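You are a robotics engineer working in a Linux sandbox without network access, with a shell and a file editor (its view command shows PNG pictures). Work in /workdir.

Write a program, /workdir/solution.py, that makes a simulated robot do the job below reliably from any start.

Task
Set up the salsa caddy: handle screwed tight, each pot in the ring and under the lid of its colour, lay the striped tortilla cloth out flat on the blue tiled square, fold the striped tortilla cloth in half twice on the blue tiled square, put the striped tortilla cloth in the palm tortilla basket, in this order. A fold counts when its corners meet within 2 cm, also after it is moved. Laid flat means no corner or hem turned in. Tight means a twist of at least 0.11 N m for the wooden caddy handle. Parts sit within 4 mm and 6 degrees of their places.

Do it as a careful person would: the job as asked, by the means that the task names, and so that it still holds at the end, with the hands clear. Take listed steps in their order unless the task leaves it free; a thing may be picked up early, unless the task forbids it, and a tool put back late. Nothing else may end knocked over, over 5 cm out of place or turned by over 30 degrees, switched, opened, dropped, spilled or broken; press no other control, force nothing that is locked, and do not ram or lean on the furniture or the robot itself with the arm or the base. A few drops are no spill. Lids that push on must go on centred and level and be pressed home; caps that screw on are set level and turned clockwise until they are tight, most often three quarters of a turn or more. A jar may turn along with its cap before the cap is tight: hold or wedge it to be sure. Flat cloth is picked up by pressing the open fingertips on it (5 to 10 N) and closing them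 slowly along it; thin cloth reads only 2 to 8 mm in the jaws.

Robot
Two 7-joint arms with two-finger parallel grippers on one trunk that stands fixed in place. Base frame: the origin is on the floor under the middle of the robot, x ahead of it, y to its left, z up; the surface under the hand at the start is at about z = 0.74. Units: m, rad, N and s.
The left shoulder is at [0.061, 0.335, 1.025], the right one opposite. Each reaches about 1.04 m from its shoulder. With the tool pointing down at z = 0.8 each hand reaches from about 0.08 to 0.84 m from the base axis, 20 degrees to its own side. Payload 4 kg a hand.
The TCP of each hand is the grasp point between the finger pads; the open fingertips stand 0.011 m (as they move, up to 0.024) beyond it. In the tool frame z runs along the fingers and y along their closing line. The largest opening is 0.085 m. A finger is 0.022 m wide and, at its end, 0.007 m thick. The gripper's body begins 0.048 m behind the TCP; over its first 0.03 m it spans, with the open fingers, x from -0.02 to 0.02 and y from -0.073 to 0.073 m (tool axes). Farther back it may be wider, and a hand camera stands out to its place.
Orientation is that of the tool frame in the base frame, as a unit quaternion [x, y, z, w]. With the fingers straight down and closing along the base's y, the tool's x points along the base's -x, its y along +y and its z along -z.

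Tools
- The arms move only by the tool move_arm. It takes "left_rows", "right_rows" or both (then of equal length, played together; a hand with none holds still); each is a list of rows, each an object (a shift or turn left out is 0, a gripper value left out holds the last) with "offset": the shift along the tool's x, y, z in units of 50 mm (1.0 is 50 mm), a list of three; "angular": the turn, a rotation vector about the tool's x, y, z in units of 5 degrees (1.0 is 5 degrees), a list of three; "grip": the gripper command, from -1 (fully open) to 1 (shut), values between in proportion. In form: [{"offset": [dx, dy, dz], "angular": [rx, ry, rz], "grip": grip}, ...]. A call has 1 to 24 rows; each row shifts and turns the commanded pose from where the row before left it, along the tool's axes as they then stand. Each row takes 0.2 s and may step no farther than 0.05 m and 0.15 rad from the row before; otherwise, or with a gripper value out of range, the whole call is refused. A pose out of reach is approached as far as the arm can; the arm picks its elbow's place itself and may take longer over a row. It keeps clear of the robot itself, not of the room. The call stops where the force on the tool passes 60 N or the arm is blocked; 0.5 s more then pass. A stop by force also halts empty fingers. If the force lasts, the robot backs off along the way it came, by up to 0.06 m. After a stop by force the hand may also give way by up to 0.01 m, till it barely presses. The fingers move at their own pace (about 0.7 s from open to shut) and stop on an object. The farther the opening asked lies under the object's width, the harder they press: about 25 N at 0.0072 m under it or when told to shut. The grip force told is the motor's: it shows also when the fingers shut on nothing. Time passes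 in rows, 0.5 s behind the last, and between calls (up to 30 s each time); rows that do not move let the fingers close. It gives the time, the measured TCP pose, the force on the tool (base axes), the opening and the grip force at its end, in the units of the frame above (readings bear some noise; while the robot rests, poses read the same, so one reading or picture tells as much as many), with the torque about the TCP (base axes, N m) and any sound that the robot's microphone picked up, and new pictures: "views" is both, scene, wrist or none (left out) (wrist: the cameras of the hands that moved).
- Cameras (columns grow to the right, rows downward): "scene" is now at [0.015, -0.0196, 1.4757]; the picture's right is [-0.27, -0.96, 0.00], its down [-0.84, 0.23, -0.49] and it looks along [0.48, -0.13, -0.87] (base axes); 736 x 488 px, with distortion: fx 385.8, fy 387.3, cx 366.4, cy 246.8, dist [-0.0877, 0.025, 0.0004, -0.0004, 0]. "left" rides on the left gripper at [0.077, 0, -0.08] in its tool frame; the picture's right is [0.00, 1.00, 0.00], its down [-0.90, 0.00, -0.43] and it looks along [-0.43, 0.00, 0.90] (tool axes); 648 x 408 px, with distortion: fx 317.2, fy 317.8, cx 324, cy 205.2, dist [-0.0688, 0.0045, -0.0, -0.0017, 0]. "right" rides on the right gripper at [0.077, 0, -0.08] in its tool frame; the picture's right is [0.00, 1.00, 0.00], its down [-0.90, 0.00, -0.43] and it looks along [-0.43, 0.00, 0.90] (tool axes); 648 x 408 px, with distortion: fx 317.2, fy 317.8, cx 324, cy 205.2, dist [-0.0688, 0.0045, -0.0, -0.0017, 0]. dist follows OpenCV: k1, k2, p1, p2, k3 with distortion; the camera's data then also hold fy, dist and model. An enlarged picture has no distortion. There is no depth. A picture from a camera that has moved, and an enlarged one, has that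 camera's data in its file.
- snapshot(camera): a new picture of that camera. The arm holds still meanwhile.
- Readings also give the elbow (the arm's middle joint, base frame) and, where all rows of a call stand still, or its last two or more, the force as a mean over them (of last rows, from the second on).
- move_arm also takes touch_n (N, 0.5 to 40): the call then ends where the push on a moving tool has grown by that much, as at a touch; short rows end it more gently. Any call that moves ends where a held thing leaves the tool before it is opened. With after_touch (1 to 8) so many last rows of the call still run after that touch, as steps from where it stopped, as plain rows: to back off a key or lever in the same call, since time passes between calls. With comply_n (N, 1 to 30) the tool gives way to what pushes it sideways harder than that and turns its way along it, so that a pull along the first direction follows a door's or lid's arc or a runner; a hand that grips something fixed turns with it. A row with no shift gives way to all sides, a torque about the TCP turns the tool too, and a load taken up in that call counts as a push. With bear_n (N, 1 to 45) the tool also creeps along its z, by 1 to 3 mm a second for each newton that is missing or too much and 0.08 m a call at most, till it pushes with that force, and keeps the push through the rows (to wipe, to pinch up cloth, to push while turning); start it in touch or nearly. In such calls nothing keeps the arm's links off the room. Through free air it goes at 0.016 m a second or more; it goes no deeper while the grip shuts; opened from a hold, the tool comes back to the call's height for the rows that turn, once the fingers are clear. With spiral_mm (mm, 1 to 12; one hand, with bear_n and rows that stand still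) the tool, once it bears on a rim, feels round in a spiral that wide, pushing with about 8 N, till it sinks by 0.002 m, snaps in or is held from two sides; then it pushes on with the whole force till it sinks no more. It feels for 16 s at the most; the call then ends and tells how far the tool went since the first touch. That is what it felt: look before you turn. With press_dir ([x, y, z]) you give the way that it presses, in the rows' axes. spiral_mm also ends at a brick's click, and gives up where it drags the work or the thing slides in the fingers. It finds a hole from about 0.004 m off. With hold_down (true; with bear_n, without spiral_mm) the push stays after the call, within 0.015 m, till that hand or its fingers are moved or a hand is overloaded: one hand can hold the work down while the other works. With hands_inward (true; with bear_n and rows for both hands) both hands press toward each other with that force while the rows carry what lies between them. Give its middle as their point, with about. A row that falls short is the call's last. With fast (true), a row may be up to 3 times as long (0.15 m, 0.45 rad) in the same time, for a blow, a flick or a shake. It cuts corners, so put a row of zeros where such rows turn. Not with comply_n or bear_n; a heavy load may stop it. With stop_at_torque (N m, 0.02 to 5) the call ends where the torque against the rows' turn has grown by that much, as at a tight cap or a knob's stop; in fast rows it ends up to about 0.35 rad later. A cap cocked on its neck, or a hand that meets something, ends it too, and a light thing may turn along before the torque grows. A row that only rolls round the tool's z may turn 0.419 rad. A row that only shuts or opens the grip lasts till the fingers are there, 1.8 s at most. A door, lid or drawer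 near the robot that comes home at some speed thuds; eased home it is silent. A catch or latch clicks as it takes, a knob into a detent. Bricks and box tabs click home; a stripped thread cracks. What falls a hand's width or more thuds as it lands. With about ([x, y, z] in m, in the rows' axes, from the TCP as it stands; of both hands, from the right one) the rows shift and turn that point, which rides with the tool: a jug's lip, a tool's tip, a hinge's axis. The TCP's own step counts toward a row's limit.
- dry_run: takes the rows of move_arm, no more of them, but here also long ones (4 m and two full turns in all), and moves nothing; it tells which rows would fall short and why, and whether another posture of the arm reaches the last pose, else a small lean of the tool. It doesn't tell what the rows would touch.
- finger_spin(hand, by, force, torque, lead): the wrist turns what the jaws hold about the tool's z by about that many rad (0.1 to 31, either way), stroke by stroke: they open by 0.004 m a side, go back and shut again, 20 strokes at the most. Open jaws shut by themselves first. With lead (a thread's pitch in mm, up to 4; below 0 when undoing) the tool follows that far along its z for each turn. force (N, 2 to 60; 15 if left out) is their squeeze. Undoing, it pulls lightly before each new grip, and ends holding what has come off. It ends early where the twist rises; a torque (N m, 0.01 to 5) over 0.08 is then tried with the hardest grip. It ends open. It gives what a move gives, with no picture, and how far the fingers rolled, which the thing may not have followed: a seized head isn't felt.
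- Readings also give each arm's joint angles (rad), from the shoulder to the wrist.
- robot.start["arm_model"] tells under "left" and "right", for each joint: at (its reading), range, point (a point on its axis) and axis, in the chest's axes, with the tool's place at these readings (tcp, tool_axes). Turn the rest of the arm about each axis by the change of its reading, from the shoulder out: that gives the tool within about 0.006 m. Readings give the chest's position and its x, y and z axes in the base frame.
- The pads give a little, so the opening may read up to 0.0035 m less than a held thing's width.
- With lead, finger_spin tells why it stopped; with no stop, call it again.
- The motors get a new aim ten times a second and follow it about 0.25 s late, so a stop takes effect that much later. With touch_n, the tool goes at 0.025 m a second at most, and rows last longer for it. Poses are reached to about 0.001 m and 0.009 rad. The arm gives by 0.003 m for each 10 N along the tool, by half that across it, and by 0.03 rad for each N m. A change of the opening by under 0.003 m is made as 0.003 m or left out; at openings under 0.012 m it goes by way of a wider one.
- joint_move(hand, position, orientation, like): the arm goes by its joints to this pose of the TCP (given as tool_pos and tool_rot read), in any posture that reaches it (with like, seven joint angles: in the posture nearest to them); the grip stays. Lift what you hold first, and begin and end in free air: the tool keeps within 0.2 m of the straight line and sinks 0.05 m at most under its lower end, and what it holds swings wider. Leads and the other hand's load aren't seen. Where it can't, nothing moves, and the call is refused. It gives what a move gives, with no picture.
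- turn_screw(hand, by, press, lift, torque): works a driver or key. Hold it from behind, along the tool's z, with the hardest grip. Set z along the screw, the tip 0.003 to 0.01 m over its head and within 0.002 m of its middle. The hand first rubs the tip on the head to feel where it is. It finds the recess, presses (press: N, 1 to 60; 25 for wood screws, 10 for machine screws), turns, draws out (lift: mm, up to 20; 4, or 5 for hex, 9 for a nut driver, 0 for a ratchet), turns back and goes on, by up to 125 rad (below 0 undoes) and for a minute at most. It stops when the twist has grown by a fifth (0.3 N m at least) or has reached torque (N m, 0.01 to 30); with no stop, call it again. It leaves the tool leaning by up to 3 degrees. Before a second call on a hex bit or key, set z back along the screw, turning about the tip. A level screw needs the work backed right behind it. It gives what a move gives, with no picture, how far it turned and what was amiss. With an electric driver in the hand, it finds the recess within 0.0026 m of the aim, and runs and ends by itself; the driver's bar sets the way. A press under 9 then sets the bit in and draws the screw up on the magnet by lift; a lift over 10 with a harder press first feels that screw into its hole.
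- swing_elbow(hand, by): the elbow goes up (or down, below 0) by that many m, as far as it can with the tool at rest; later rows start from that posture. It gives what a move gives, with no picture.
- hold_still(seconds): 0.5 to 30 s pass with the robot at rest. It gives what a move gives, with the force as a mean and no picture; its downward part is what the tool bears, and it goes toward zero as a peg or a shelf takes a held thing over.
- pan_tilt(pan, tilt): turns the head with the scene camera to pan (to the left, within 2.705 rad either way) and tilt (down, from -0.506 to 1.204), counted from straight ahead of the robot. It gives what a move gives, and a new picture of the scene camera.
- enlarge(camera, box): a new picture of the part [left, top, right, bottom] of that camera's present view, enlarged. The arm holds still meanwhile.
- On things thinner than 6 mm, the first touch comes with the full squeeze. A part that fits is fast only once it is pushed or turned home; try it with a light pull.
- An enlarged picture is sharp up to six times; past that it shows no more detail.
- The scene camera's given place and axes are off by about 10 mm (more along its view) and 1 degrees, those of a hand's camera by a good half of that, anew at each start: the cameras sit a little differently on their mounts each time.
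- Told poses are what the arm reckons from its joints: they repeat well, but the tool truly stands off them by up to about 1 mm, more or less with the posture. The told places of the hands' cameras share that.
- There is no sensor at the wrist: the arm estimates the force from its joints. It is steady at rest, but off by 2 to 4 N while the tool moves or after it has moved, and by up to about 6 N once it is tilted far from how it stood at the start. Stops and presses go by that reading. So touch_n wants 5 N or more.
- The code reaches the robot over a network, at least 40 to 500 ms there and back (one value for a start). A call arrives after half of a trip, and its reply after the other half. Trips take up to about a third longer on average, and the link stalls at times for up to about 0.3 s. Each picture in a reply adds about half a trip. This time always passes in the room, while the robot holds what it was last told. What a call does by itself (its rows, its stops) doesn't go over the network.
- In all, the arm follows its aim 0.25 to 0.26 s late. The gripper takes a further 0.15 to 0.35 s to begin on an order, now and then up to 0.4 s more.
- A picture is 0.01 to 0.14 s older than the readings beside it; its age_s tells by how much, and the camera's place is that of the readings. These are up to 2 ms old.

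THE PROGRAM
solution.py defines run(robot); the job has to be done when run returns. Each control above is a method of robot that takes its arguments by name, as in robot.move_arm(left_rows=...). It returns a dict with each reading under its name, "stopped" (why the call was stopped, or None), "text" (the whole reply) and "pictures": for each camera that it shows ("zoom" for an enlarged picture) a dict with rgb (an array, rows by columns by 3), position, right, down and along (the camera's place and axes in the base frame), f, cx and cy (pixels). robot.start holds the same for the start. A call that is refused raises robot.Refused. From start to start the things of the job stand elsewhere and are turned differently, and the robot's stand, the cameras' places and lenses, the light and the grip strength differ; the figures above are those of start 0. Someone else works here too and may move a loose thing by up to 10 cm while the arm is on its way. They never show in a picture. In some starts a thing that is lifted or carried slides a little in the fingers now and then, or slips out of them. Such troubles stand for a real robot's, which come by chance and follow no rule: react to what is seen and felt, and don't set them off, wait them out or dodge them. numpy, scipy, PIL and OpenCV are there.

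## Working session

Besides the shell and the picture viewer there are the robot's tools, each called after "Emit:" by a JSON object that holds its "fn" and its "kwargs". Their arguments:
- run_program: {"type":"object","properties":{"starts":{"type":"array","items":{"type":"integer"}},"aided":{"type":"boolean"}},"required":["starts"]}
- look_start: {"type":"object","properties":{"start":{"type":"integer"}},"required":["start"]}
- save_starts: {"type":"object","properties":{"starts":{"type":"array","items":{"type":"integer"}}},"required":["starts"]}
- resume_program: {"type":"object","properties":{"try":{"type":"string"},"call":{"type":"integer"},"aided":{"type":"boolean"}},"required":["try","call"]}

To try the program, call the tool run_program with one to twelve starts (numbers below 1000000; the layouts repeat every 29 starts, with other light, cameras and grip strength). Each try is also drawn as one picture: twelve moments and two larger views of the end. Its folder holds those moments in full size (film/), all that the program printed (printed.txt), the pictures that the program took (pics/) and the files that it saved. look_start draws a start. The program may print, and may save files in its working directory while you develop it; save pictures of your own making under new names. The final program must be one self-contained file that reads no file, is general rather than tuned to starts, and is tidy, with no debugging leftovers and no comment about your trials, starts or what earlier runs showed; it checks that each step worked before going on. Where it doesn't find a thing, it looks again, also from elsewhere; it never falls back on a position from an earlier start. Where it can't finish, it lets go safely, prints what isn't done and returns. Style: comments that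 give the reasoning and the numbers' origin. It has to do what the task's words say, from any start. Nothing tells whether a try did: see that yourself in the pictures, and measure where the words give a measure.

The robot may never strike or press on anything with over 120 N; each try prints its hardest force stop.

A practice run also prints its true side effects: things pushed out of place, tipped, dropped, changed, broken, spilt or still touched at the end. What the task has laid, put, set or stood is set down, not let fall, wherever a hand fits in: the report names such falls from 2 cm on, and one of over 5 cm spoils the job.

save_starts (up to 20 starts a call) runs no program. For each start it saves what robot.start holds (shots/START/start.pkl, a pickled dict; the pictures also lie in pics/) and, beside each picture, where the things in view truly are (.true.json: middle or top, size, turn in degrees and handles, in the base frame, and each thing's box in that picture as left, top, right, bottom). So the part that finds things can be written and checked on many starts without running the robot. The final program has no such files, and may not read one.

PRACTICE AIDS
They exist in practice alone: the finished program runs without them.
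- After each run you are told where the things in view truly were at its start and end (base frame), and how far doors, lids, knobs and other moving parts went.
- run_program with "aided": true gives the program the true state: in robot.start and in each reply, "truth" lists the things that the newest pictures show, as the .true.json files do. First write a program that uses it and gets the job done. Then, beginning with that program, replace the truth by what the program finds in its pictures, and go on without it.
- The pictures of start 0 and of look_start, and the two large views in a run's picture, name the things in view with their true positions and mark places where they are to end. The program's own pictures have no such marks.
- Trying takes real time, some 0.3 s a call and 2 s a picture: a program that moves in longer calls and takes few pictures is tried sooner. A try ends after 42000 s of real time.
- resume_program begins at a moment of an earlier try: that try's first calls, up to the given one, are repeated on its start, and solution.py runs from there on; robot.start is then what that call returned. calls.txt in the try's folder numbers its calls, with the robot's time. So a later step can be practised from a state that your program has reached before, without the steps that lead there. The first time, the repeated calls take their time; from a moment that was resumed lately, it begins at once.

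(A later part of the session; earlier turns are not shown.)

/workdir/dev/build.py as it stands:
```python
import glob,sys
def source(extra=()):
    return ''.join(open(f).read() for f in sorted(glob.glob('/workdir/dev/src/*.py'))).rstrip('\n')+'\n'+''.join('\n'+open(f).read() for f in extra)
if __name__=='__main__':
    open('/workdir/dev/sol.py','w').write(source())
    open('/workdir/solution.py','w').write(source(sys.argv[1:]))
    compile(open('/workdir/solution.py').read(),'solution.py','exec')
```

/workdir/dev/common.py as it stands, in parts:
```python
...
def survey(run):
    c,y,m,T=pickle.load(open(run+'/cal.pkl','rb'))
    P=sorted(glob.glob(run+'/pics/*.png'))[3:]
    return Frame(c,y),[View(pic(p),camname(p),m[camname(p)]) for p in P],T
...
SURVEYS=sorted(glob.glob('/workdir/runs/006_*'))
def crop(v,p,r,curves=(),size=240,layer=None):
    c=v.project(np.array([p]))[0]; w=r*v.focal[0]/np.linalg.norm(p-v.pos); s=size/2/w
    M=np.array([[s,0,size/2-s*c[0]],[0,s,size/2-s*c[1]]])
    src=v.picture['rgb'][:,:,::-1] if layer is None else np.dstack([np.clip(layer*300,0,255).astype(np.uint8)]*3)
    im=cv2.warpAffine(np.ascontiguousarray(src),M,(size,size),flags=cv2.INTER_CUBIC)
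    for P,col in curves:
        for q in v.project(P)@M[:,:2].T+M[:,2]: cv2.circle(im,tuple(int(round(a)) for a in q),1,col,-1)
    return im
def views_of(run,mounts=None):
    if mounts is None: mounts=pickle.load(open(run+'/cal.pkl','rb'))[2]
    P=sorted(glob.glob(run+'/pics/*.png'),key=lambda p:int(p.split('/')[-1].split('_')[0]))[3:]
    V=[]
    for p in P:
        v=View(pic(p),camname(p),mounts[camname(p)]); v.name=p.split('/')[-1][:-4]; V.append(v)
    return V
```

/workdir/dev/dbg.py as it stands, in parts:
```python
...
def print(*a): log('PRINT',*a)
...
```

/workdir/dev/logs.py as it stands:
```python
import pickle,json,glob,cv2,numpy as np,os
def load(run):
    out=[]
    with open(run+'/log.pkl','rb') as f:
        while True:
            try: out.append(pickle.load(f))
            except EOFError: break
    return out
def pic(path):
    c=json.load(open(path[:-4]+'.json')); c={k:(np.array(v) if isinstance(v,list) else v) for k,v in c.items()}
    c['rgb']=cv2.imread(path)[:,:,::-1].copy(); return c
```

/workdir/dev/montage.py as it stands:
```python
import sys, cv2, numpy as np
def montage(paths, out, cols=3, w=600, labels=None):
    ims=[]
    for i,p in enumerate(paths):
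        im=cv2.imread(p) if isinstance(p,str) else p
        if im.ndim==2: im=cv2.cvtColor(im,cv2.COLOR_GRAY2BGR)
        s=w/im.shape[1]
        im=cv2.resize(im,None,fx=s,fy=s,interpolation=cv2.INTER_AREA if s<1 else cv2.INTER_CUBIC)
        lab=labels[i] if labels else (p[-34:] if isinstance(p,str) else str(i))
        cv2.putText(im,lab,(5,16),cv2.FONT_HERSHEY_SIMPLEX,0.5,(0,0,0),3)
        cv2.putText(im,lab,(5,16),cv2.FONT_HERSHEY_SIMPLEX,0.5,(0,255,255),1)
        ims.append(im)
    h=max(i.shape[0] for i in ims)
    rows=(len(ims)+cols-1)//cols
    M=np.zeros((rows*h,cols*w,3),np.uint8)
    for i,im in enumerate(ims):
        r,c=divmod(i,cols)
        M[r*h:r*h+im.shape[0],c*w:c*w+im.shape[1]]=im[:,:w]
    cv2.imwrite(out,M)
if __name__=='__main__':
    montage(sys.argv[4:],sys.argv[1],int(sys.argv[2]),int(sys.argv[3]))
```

View /workdir/view/a.png

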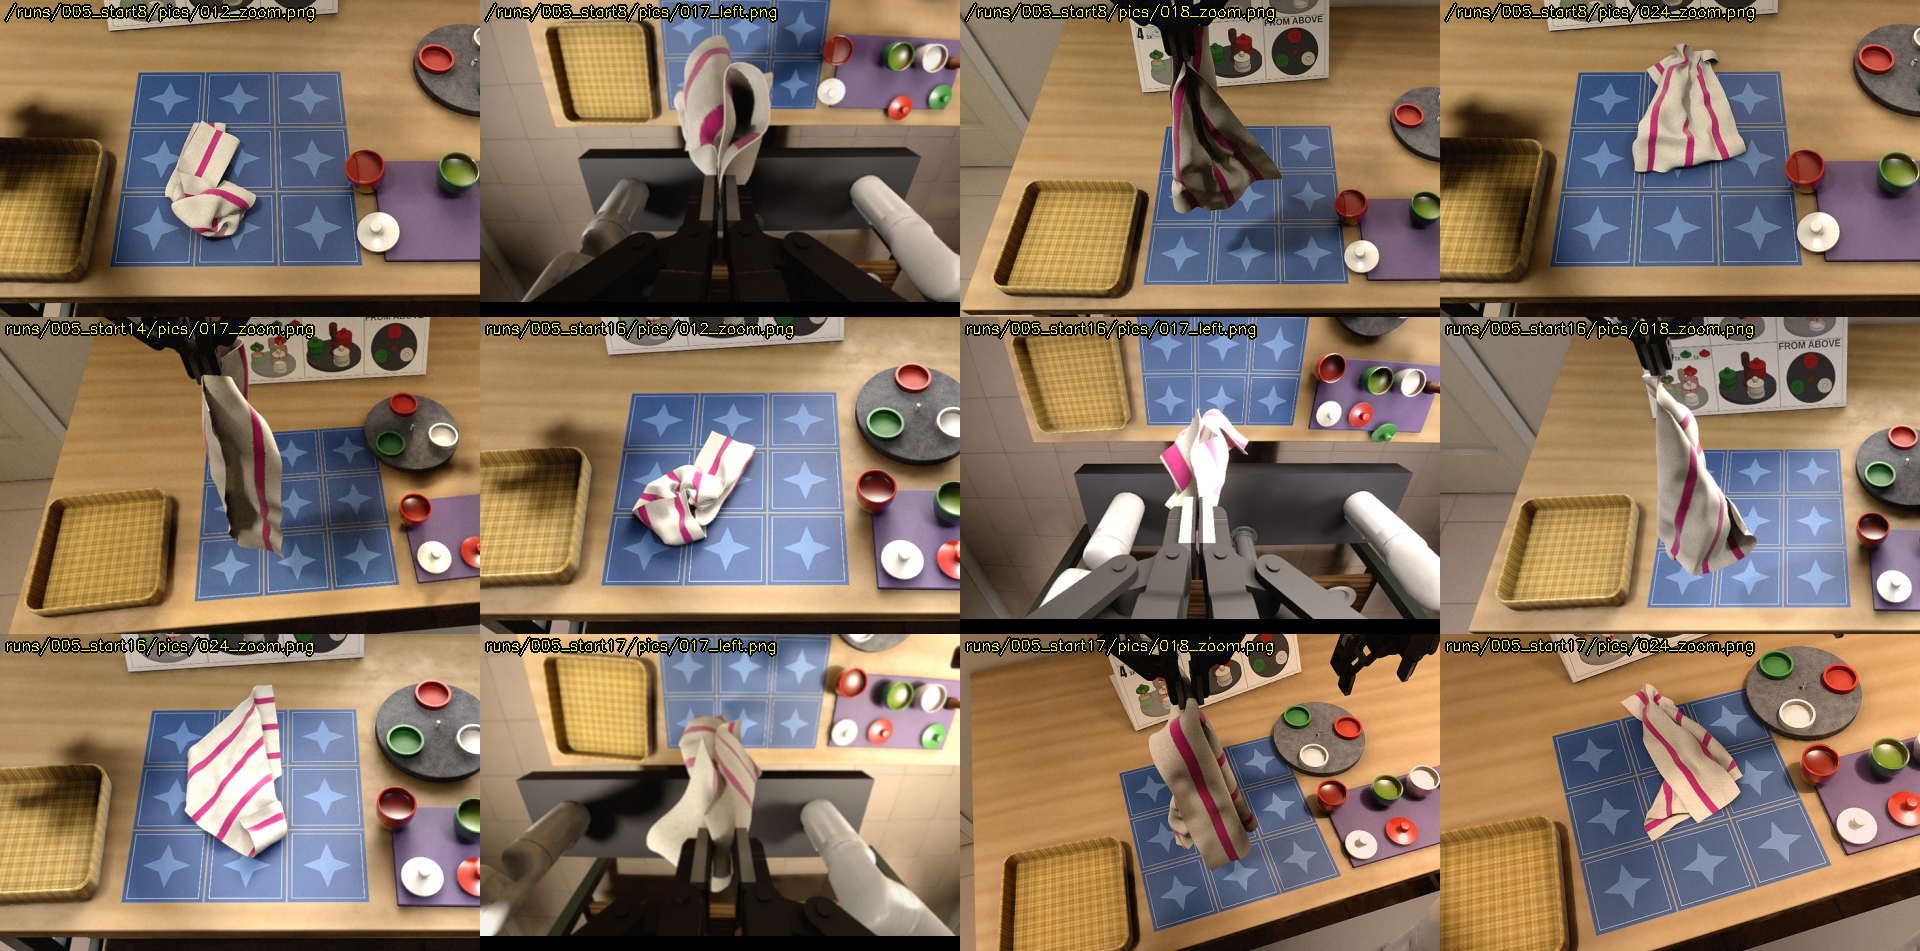

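```bash
cd /workdir/dev; cat > t_c0.py <<'E'
from common import *
ims=[];L=[]
for run in SURVEYS:
    sq,V,T=survey(run); t=T['striped tortilla cloth']
    c=np.array(t['centre'])
    C=np.array(t['own_corners'])
    ims.append(crop(V[8],c,0.2,[(C,(0,255,0)),(C+[.001,0,0],(0,255,0)),(C+[0,.001,0],(0,255,0))],size=480)); L.append(run[-8:])
print(t)
montage(ims,'../view/a.png',4,480,L)
E
python3 t_c0.py
```

```text
{'name': 'striped tortilla cloth', 'centre': [0.662, 0.36, 0.757], 'corners': [[0.568, 0.382, 0.743], [0.544, 0.299, 0.741], [0.783, 0.338, 0.747], [0.729, 0.413, 0.741]], 'top_z': 0.798, 'own_corners': [[0.783, 0.338, 0.747], [0.729, 0.413, 0.741], [0.598, 0.288, 0.741], [0.707, 0.346, 0.761]], 'lies_open': 0.24}
```

View /workdir/view/a.png

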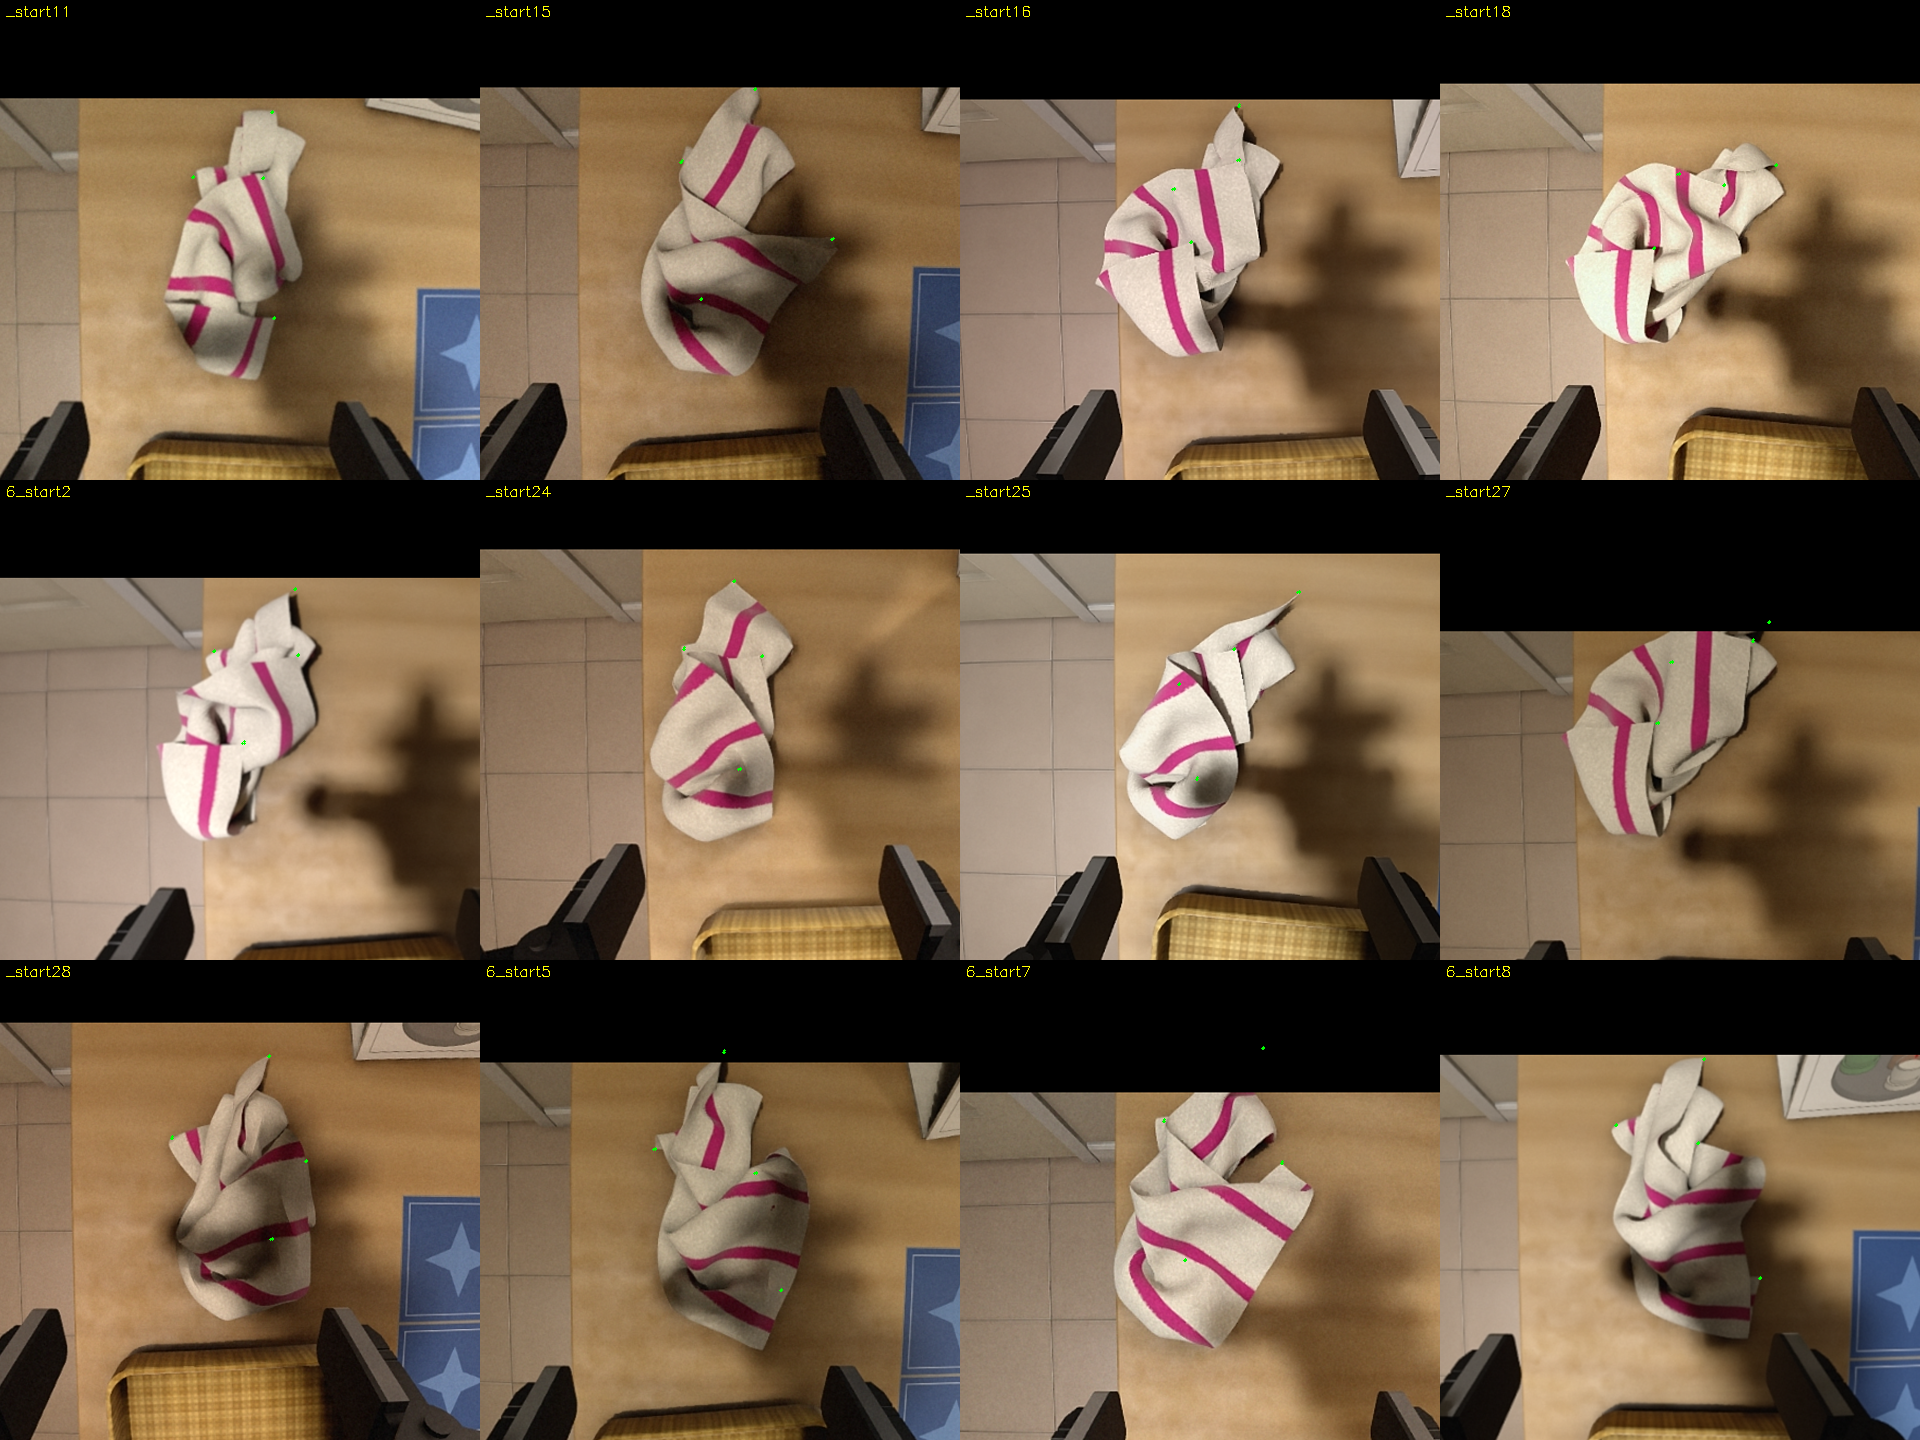

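```bash
cd /workdir/dev; grep -n "NOTE\|PRINT" ../runs/010_start27/out.txt | cut -c1-260 | sed -n 1,90p; ls ../runs/010_start27/pics | grep png | tr '\n' ' '
```

```text
28:NOTE square [0.5491 0.7715] -0.0008040230566460527
41:NOTE layout stud [0.4 0.9] 0.85 | 0.61 | 0.97 H 0.77 loose rl0.92 rp0.88 gl0.90 gp0.92 wl0.95 wp1.00
44:NOTE stands brown handle s0.77 t0/0 e[0.3 1.7 0.2] 0.9833 0.0001
49:NOTE held brown handle s0.00 t0/1 e[0.4 0.5 0.2] brown handle s0.98 t2/1 e[3.2 1.1 2.6]
54:NOTE held brown handle s0.00 t0/1 e[0.2 0.4 0.5] brown handle s0.88 t2/1 e[1.4 1.6 1. ]
55:NOTE slide [-1.7577  0.2669  1.968 ] [ 0.      0.7108 -0.    ]
56:NOTE stands red ring s0.85 t0 [ 0.6168 -0.0775  0.758 ] 0.3489 0.001
57:NOTE stands green ring s0.61 t0 [ 0.7178 -0.1234  0.758 ] 0.7833 0.0029
58:NOTE stands white ring s0.97 t0 [ 0.7065 -0.0124  0.758 ] 0.9833 0.0006
61:NOTE peck (0, 0) 0.0116
65:NOTE peck [0.0017 0.    ] 0.0117
69:NOTE peck [0.0009 0.0015] 0.0029
84:NOTE layout stud [-0.4  0.5] 0.89 | 0.70 | 0.77 H 0.91 loose rl1.00 rp0.94 gl0.88 gp0.96 wl0.97 wp1.00
87:NOTE stands brown handle s0.91 t0/0 e[0.1 0.9 1.2] 0.85 0.0008
94:NOTE twist 0.03 0.19
111:NOTE layout stud [0.6 1.5] 0.80 | 0.54 | 0.82 H 0.87 loose rl1.00 rp0.86 gl0.87 gp0.91 wl0.87 wp1.00
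114:NOTE stands red pot s0.86 t0/0 e[ 0.1  1.5 -0.7] 0.9667 0.0018
119:NOTE held red pot s0.00 t0/0 e[-0.   1.2 -0.7] red pot s0.71 t2/0 e[ 0.2  0.2 -0.5]
123:NOTE held red pot s0.00 t0/0 e[-1.3 -0.1 -0.6] red pot s0.86 t1/0 e[-1.1 -0.5 -0.7]
124:NOTE slide [ 1.347  -0.2967  0.3014] [-0.   -2.05  0.  ]
125:NOTE stands red ring s0.80 t0 [ 0.6169 -0.1209  0.758 ] 0.6172 0.0019
126:NOTE stands green ring s0.54 t0 [ 0.7183 -0.1667  0.758 ] 0.101 0.0022
127:NOTE stands white ring s0.82 t0 [ 0.7067 -0.0559  0.758 ] 0.182 0.0019
130:NOTE seat red pot (0, 0) -0.0008
145:NOTE layout stud [0.5 1.7] red pot s0.92 t2/0 e[ 0.9  1.9 -0.6] | 0.52 | 0.73 H 0.87 loose rl1.00 gl0.88 gp0.94 wl0.94 wp1.00
148:NOTE stands green pot s0.94 t1/0 e[ 0.1  1.3 -1.2] 0.9 0.0009
153:NOTE held green pot s0.00 t0/0 e[-0.6  0.3 -1.2] green pot s0.73 t4/0 e[ 0.9  0.6 -1.4]
157:NOTE held green pot s0.00 t0/0 e[-0.2  1.3 -1.1] green pot s0.66 t1/0 e[ 0.3  1.5 -1.4]
158:NOTE slide [-1.1267  1.5679  0.0998] [ 0.      1.5445 -0.    ]
159:NOTE stands red pot s0.92 t2/0 e[ 0.9  1.9 -0.6] 0.0 0.0
160:NOTE stands green ring s0.52 t0 [ 0.7179 -0.167   0.758 ] 0.3883 0.0038
161:NOTE stands white ring s0.73 t0 [ 0.7065 -0.0557  0.758 ] 0.2537 0.0018
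164:NOTE seat green pot (0, 0) -0.0012
179:NOTE layout stud [0.8 2.1] red pot s0.95 t1/0 e[ 0.6  1.9 -0.5] | green pot s0.94 t1/0 e[ 0.6  1.3 -0.8] | 0.80 H 0.89 loose rl0.95 gl0.96 wl0.92 wp0.99
186:NOTE closer white pot s0.99 t19/18 e[ 0.5  0.9 -0. ] white pot s1.00 t18/18 e[ 1.1  1.1 -0.2]
191:NOTE stands white pot s0.99 t18/18 e[ 1.1  1.1 -0.2] 1.0 0.0009
196:NOTE held white pot s0.00 t18/18 e[ 0.5  1.7 -0.3] white pot s0.85 t17/18 e[-0.   2.   0.4]
201:NOTE held white pot s0.00 t0/0 e[ 1.   1.3 -0.1] white pot s0.95 t1/0 e[ 0.   1.4 -0. ]
202:NOTE slide [-0.1266 -0.3535  0.5241] [-0.      0.2192 -0.    ]
203:NOTE stands red pot s0.95 t1/0 e[ 0.6  1.9 -0.5] 0.0 0.0
204:NOTE stands green pot s0.94 t1/0 e[ 0.6  1.3 -0.8] 0.0 0.0
205:NOTE stands white ring s0.80 t0 [ 0.7064 -0.0558  0.758 ] 0.5621 0.0006
208:NOTE seat white pot (0, 0) -0.0003
223:NOTE layout stud [0.8 2.3] red pot s0.95 t1/0 e[ 0.7  2.2 -0.5] | green pot s0.94 t1/0 e[ 0.4  1.6 -0.6] | white pot s0.84 t1/0 e[0.1 1.5 0. ] H 0.89 loose rl1.00 gl0.91 wl0.95
226:NOTE stands red lid s1.00 t2/0 e[ 0.6  1.6 -0.1] 0.8889 0.0014
231:NOTE held red lid s0.00 t0/0 e[-0.5  0.8 -0.1] red lid s0.63 t1/0 e[-1.   0.4  2. ]
236:NOTE held red lid s0.00 t0/0 e[-0.9  0.6 -0.7] red lid s0.67 t2/0 e[-0.5 -0.1  0.7]
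237:NOTE slide [-0.8109  0.1507  0.7449] [ 0.      0.9367 -0.    ]
238:NOTE stands red pot s0.95 t1/0 e[ 0.7  2.2 -0.5] 0.5294 0.0021
239:NOTE stands green pot s0.94 t1/0 e[ 0.4  1.6 -0.6] 0.5018 0.002
240:NOTE stands white pot s0.84 t1/0 e[0.1 1.5 0. ] 0.15 0.0019
243:NOTE seat red lid (0, 0) -0.0003
258:NOTE layout stud [1.3 2.9] red lid s0.76 t4/0 e[0.4 2.4 1.1] | green pot s0.94 t0/0 e[ 0.7  1.3 -1. ] | white pot s0.84 t0/0 e[ 0.7  1.4 -0.7] H 0.88 loose gl0.87 wl0.97
262:NOTE stands green lid s0.87 t2/0 e[-0.7  0.7 -0.8] 0.9898 0.0009
267:NOTE held green lid s0.00 t0/0 e[-0.4  1.2 -0.8] green lid s0.68 t3/0 e[ 1.   1.7 -1.1]
272:NOTE held green lid s0.00 t0/0 e[-0.3  1.5 -1.2] green lid s0.66 t3/0 e[ 1.1  2.  -1.6]
273:NOTE slide [ 0.1159 -0.1679  0.1139] [-0.      0.0988 -0.    ]
274:NOTE stands red lid s0.76 t4/0 e[0.4 2.4 1.1] 0.056 0.0022
275:NOTE stands green pot s0.94 t0/0 e[ 0.7  1.3 -1. ] 0.5279 0.0003
276:NOTE stands white pot s0.84 t0/0 e[ 0.7  1.4 -0.7] 0.0 0.0
279:NOTE seat green lid (0, 0) -0.0008
310:NOTE layout stud [-0.2  4.4] red lid s0.78 t1/0 e[-0.5  1.1  0.7] | green lid s0.38 t14/0 e[-4.8  6.9 -4.7] | white pot s0.90 t2/0 e[-0.3  1.6 -0.2] H 0.74 loose wl0.95 gl0.38
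311:PRINT place: the green lid is not seen in its place
325:NOTE layout stud [0.8 3.4] red lid s0.82 t4/0 e[-0.2  2.4  1.5] | green lid s0.60 t14/0 e[ 0.5  1.5 -1.9] | white pot s0.84 t0/0 e[ 0.7  1.8 -0.9] H 0.85 loose rp0.74 wl0.98 gl0.60
332:NOTE closer green lid s0.60 t14/0 e[ 0.5  1.5 -1.9] green lid s0.56 t27/0 e[ -5.5   5.3 -13.7]
335:NOTE stands green lid s0.60 t27/0 e[ -5.5   5.3 -13.7] 0.5167 0.0026
340:PRINT place: the fingers met something on the way to the green lid
353:NOTE layout stud [0.8 3. ] red lid s0.84 t4/0 e[-0.   1.9  2.1] | green lid s0.62 t13/0 e[ 0.5  1.2 -1.9] | white pot s0.84 t0/0 e[ 0.8  1.3 -0.6] H 0.85 loose rp0.76 wl0.95 gl0.62
360:NOTE closer green lid s0.62 t13/0 e[ 0.5  1.2 -1.9] green lid s0.58 t17/0 e[ -5.1   1.1 -17.4]
363:NOTE stands green lid s0.62 t17/0 e[ -5.1   1.1 -17.4] 0.6584 0.0063
366:PRINT place: the green lid is no longer where it was seen
000_left.png 000_right.png 000_scene.png 005_scene.png 006_scene.png 007_zoom.png 009_left.png 012_left.png 014_left.png 016_left.png 019_left.png 023_right.png 025_right.png 028_right.png 030_right.png 033_right.png 037_right.png 039_right.png 041_right.png 044_right.png 046_right.png 048_right.png 051_right.png 056_right.png 061_right.png 076_right.png 078_right.png 080_right.png 083_right.png 085_right.png 087_right.png 090_right.png 105_right.png 107_right.png 109_right.png 111_right.png 113_right.png 115_right.png 118_right.png 122_right.png 125_right.png 132_right.png 134_right.png 136_right.png 139_right.png 141_right.png 143_right.png 145_right.png 149_right.png 153_right.png 159_right.png 161_right.png 164_right.png 166_right.png 168_right.png 170_right.png 172_right.png 174_right.png 176_right.png 181_right.png 185_right.png 189_right.png 196_right.png 198_right.png 200_right.png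 202_right.png 204_right.png 206_right.png 209_right.png 213_right.png 217_right.png 224_right.png 226_right.png 228_right.png 230_right.png 232_right.png 234_right.png 237_right.png 242_right.png 246_right.png 252_right.png 254_right.png 257_right.png 259_right.png 261_right.png 263_right.png 265_right.png 267_right.png 269_right.png 271_right.png 273_right.png 275_right.png 277_right.png 279_right.png 283_right.png 285_right.png 287_right.png 289_right.png 291_right.png 293_right.png 295_right.png 297_right.png 299_right.png 301_right.png 308_right.png 310_right.png 312_right.png 314_right.png 316_right.png 318_right.png 320_right.png 322_right.png 324_right.png 326_right.png 
```

```bash
cd /workdir/dev; cat > t_l2.py <<'E'
from common import *
run='/workdir/runs/010_start27'
V=views_of(run); D={int(v.name.split('_')[0]):v for v in V}
c=np.array([0.68,-0.115,0.79])
ims=[crop(D[k],c,0.13,size=400) for k in (252,254,257,259,261,263,283,285,287,289,291,293,295,297,299)]
montage(ims,'../view/a.png',5,380)
E
python3 t_l2.py
```

```text
(no output)
```

View /workdir/view/a.png

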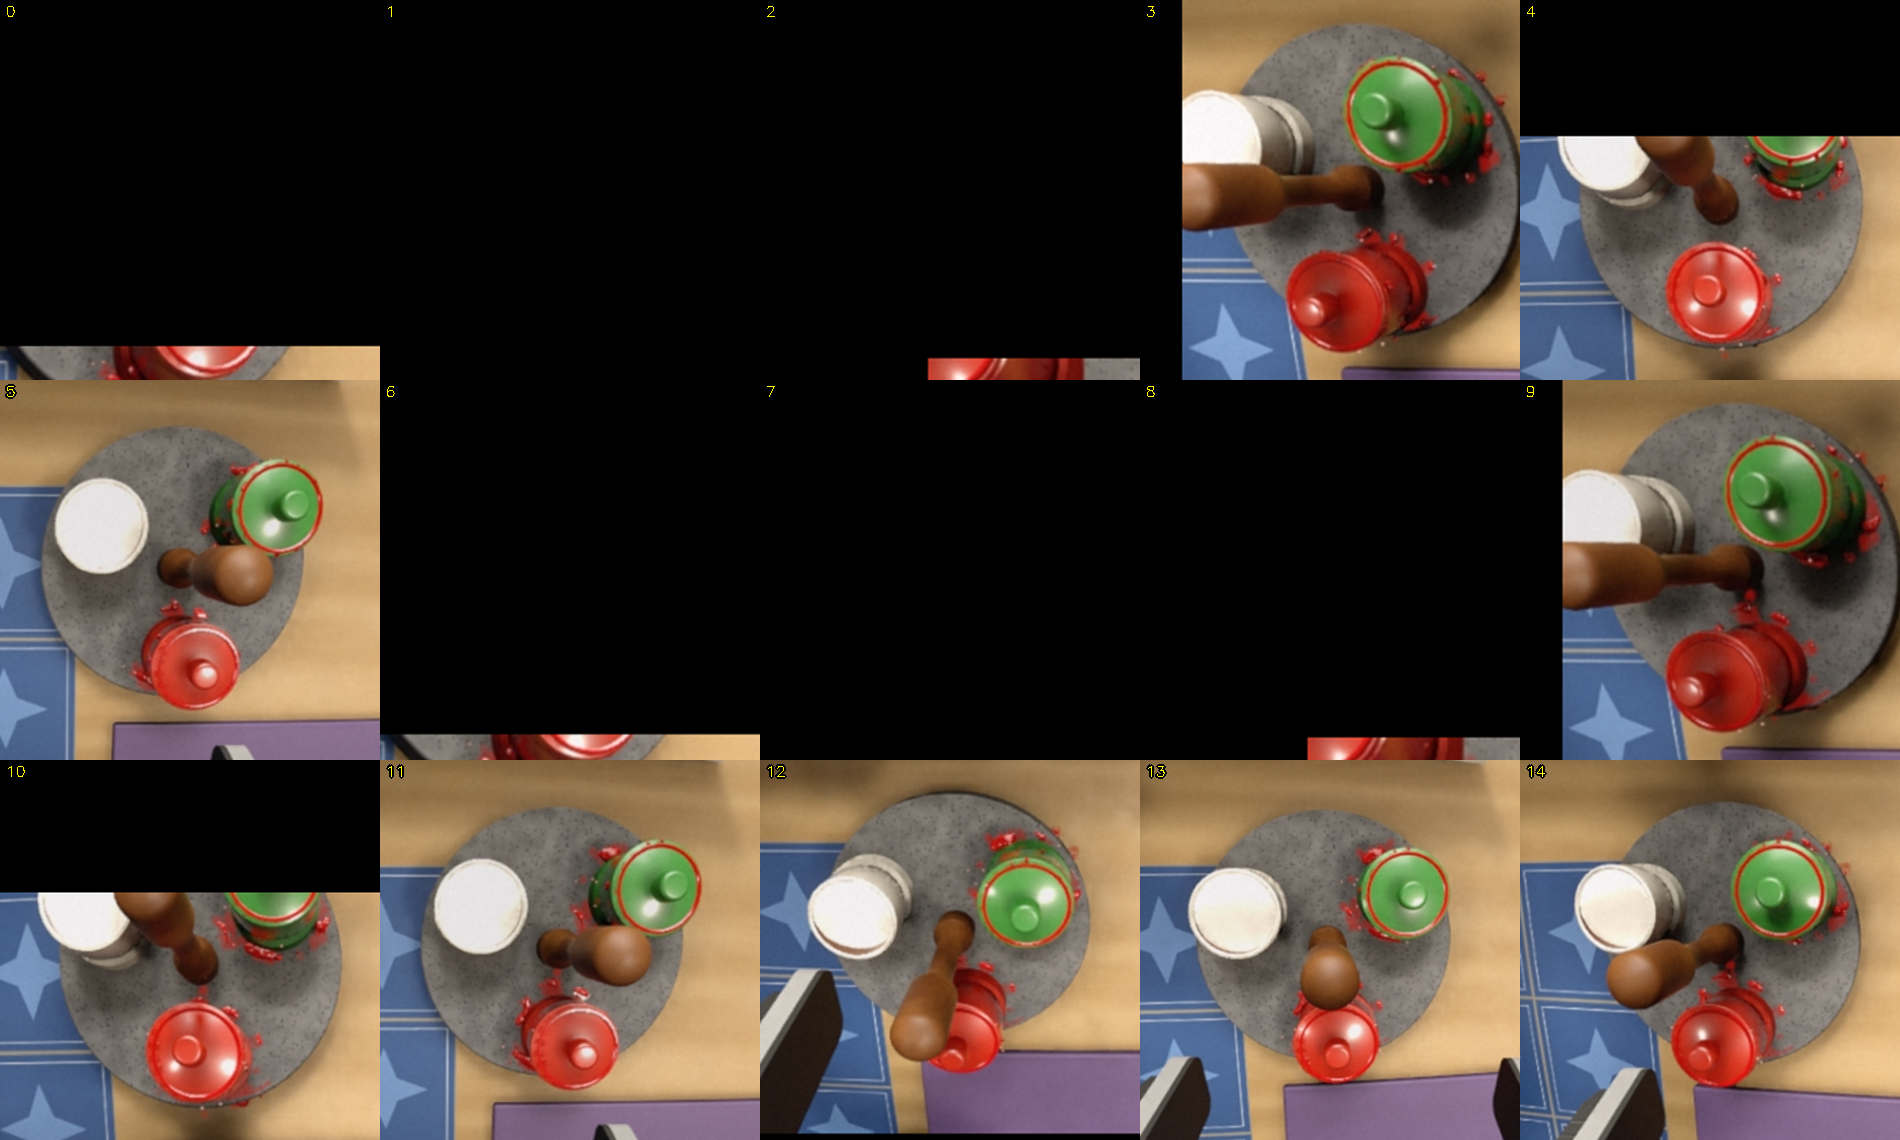

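```bash
cd /workdir/dev; cat > t_l2.py <<'E'
from common import *
run='/workdir/runs/010_start27'
V=views_of(run); D={int(v.name.split('_')[0]):v for v in V}
c=np.array([0.68,-0.115,0.79])
ims=[crop(D[k],c,0.13,size=400) for k in (139,143,166,170,202,206,230,234)]+[D[k].picture['rgb'][:,:,::-1].copy() for k in (107,122,125,149,153,213,217,246)]
montage(ims,'../view/a.png',4,480)
E
python3 t_l2.py; cat ../runs/010_start27/printed.txt | tail -20; ls ../runs/010_start27; python3 - <<'E'
import json,glob
for f in glob.glob('/workdir/shots/27/pics/*scene*.true.json'):
    for t in json.load(open(f)): 
        if 'pot' in str(t): print(t)
E
```

```text
cal.pkl
calls.txt
film
film.png
log.pkl
out.txt
pics
printed.txt
solution.py
```

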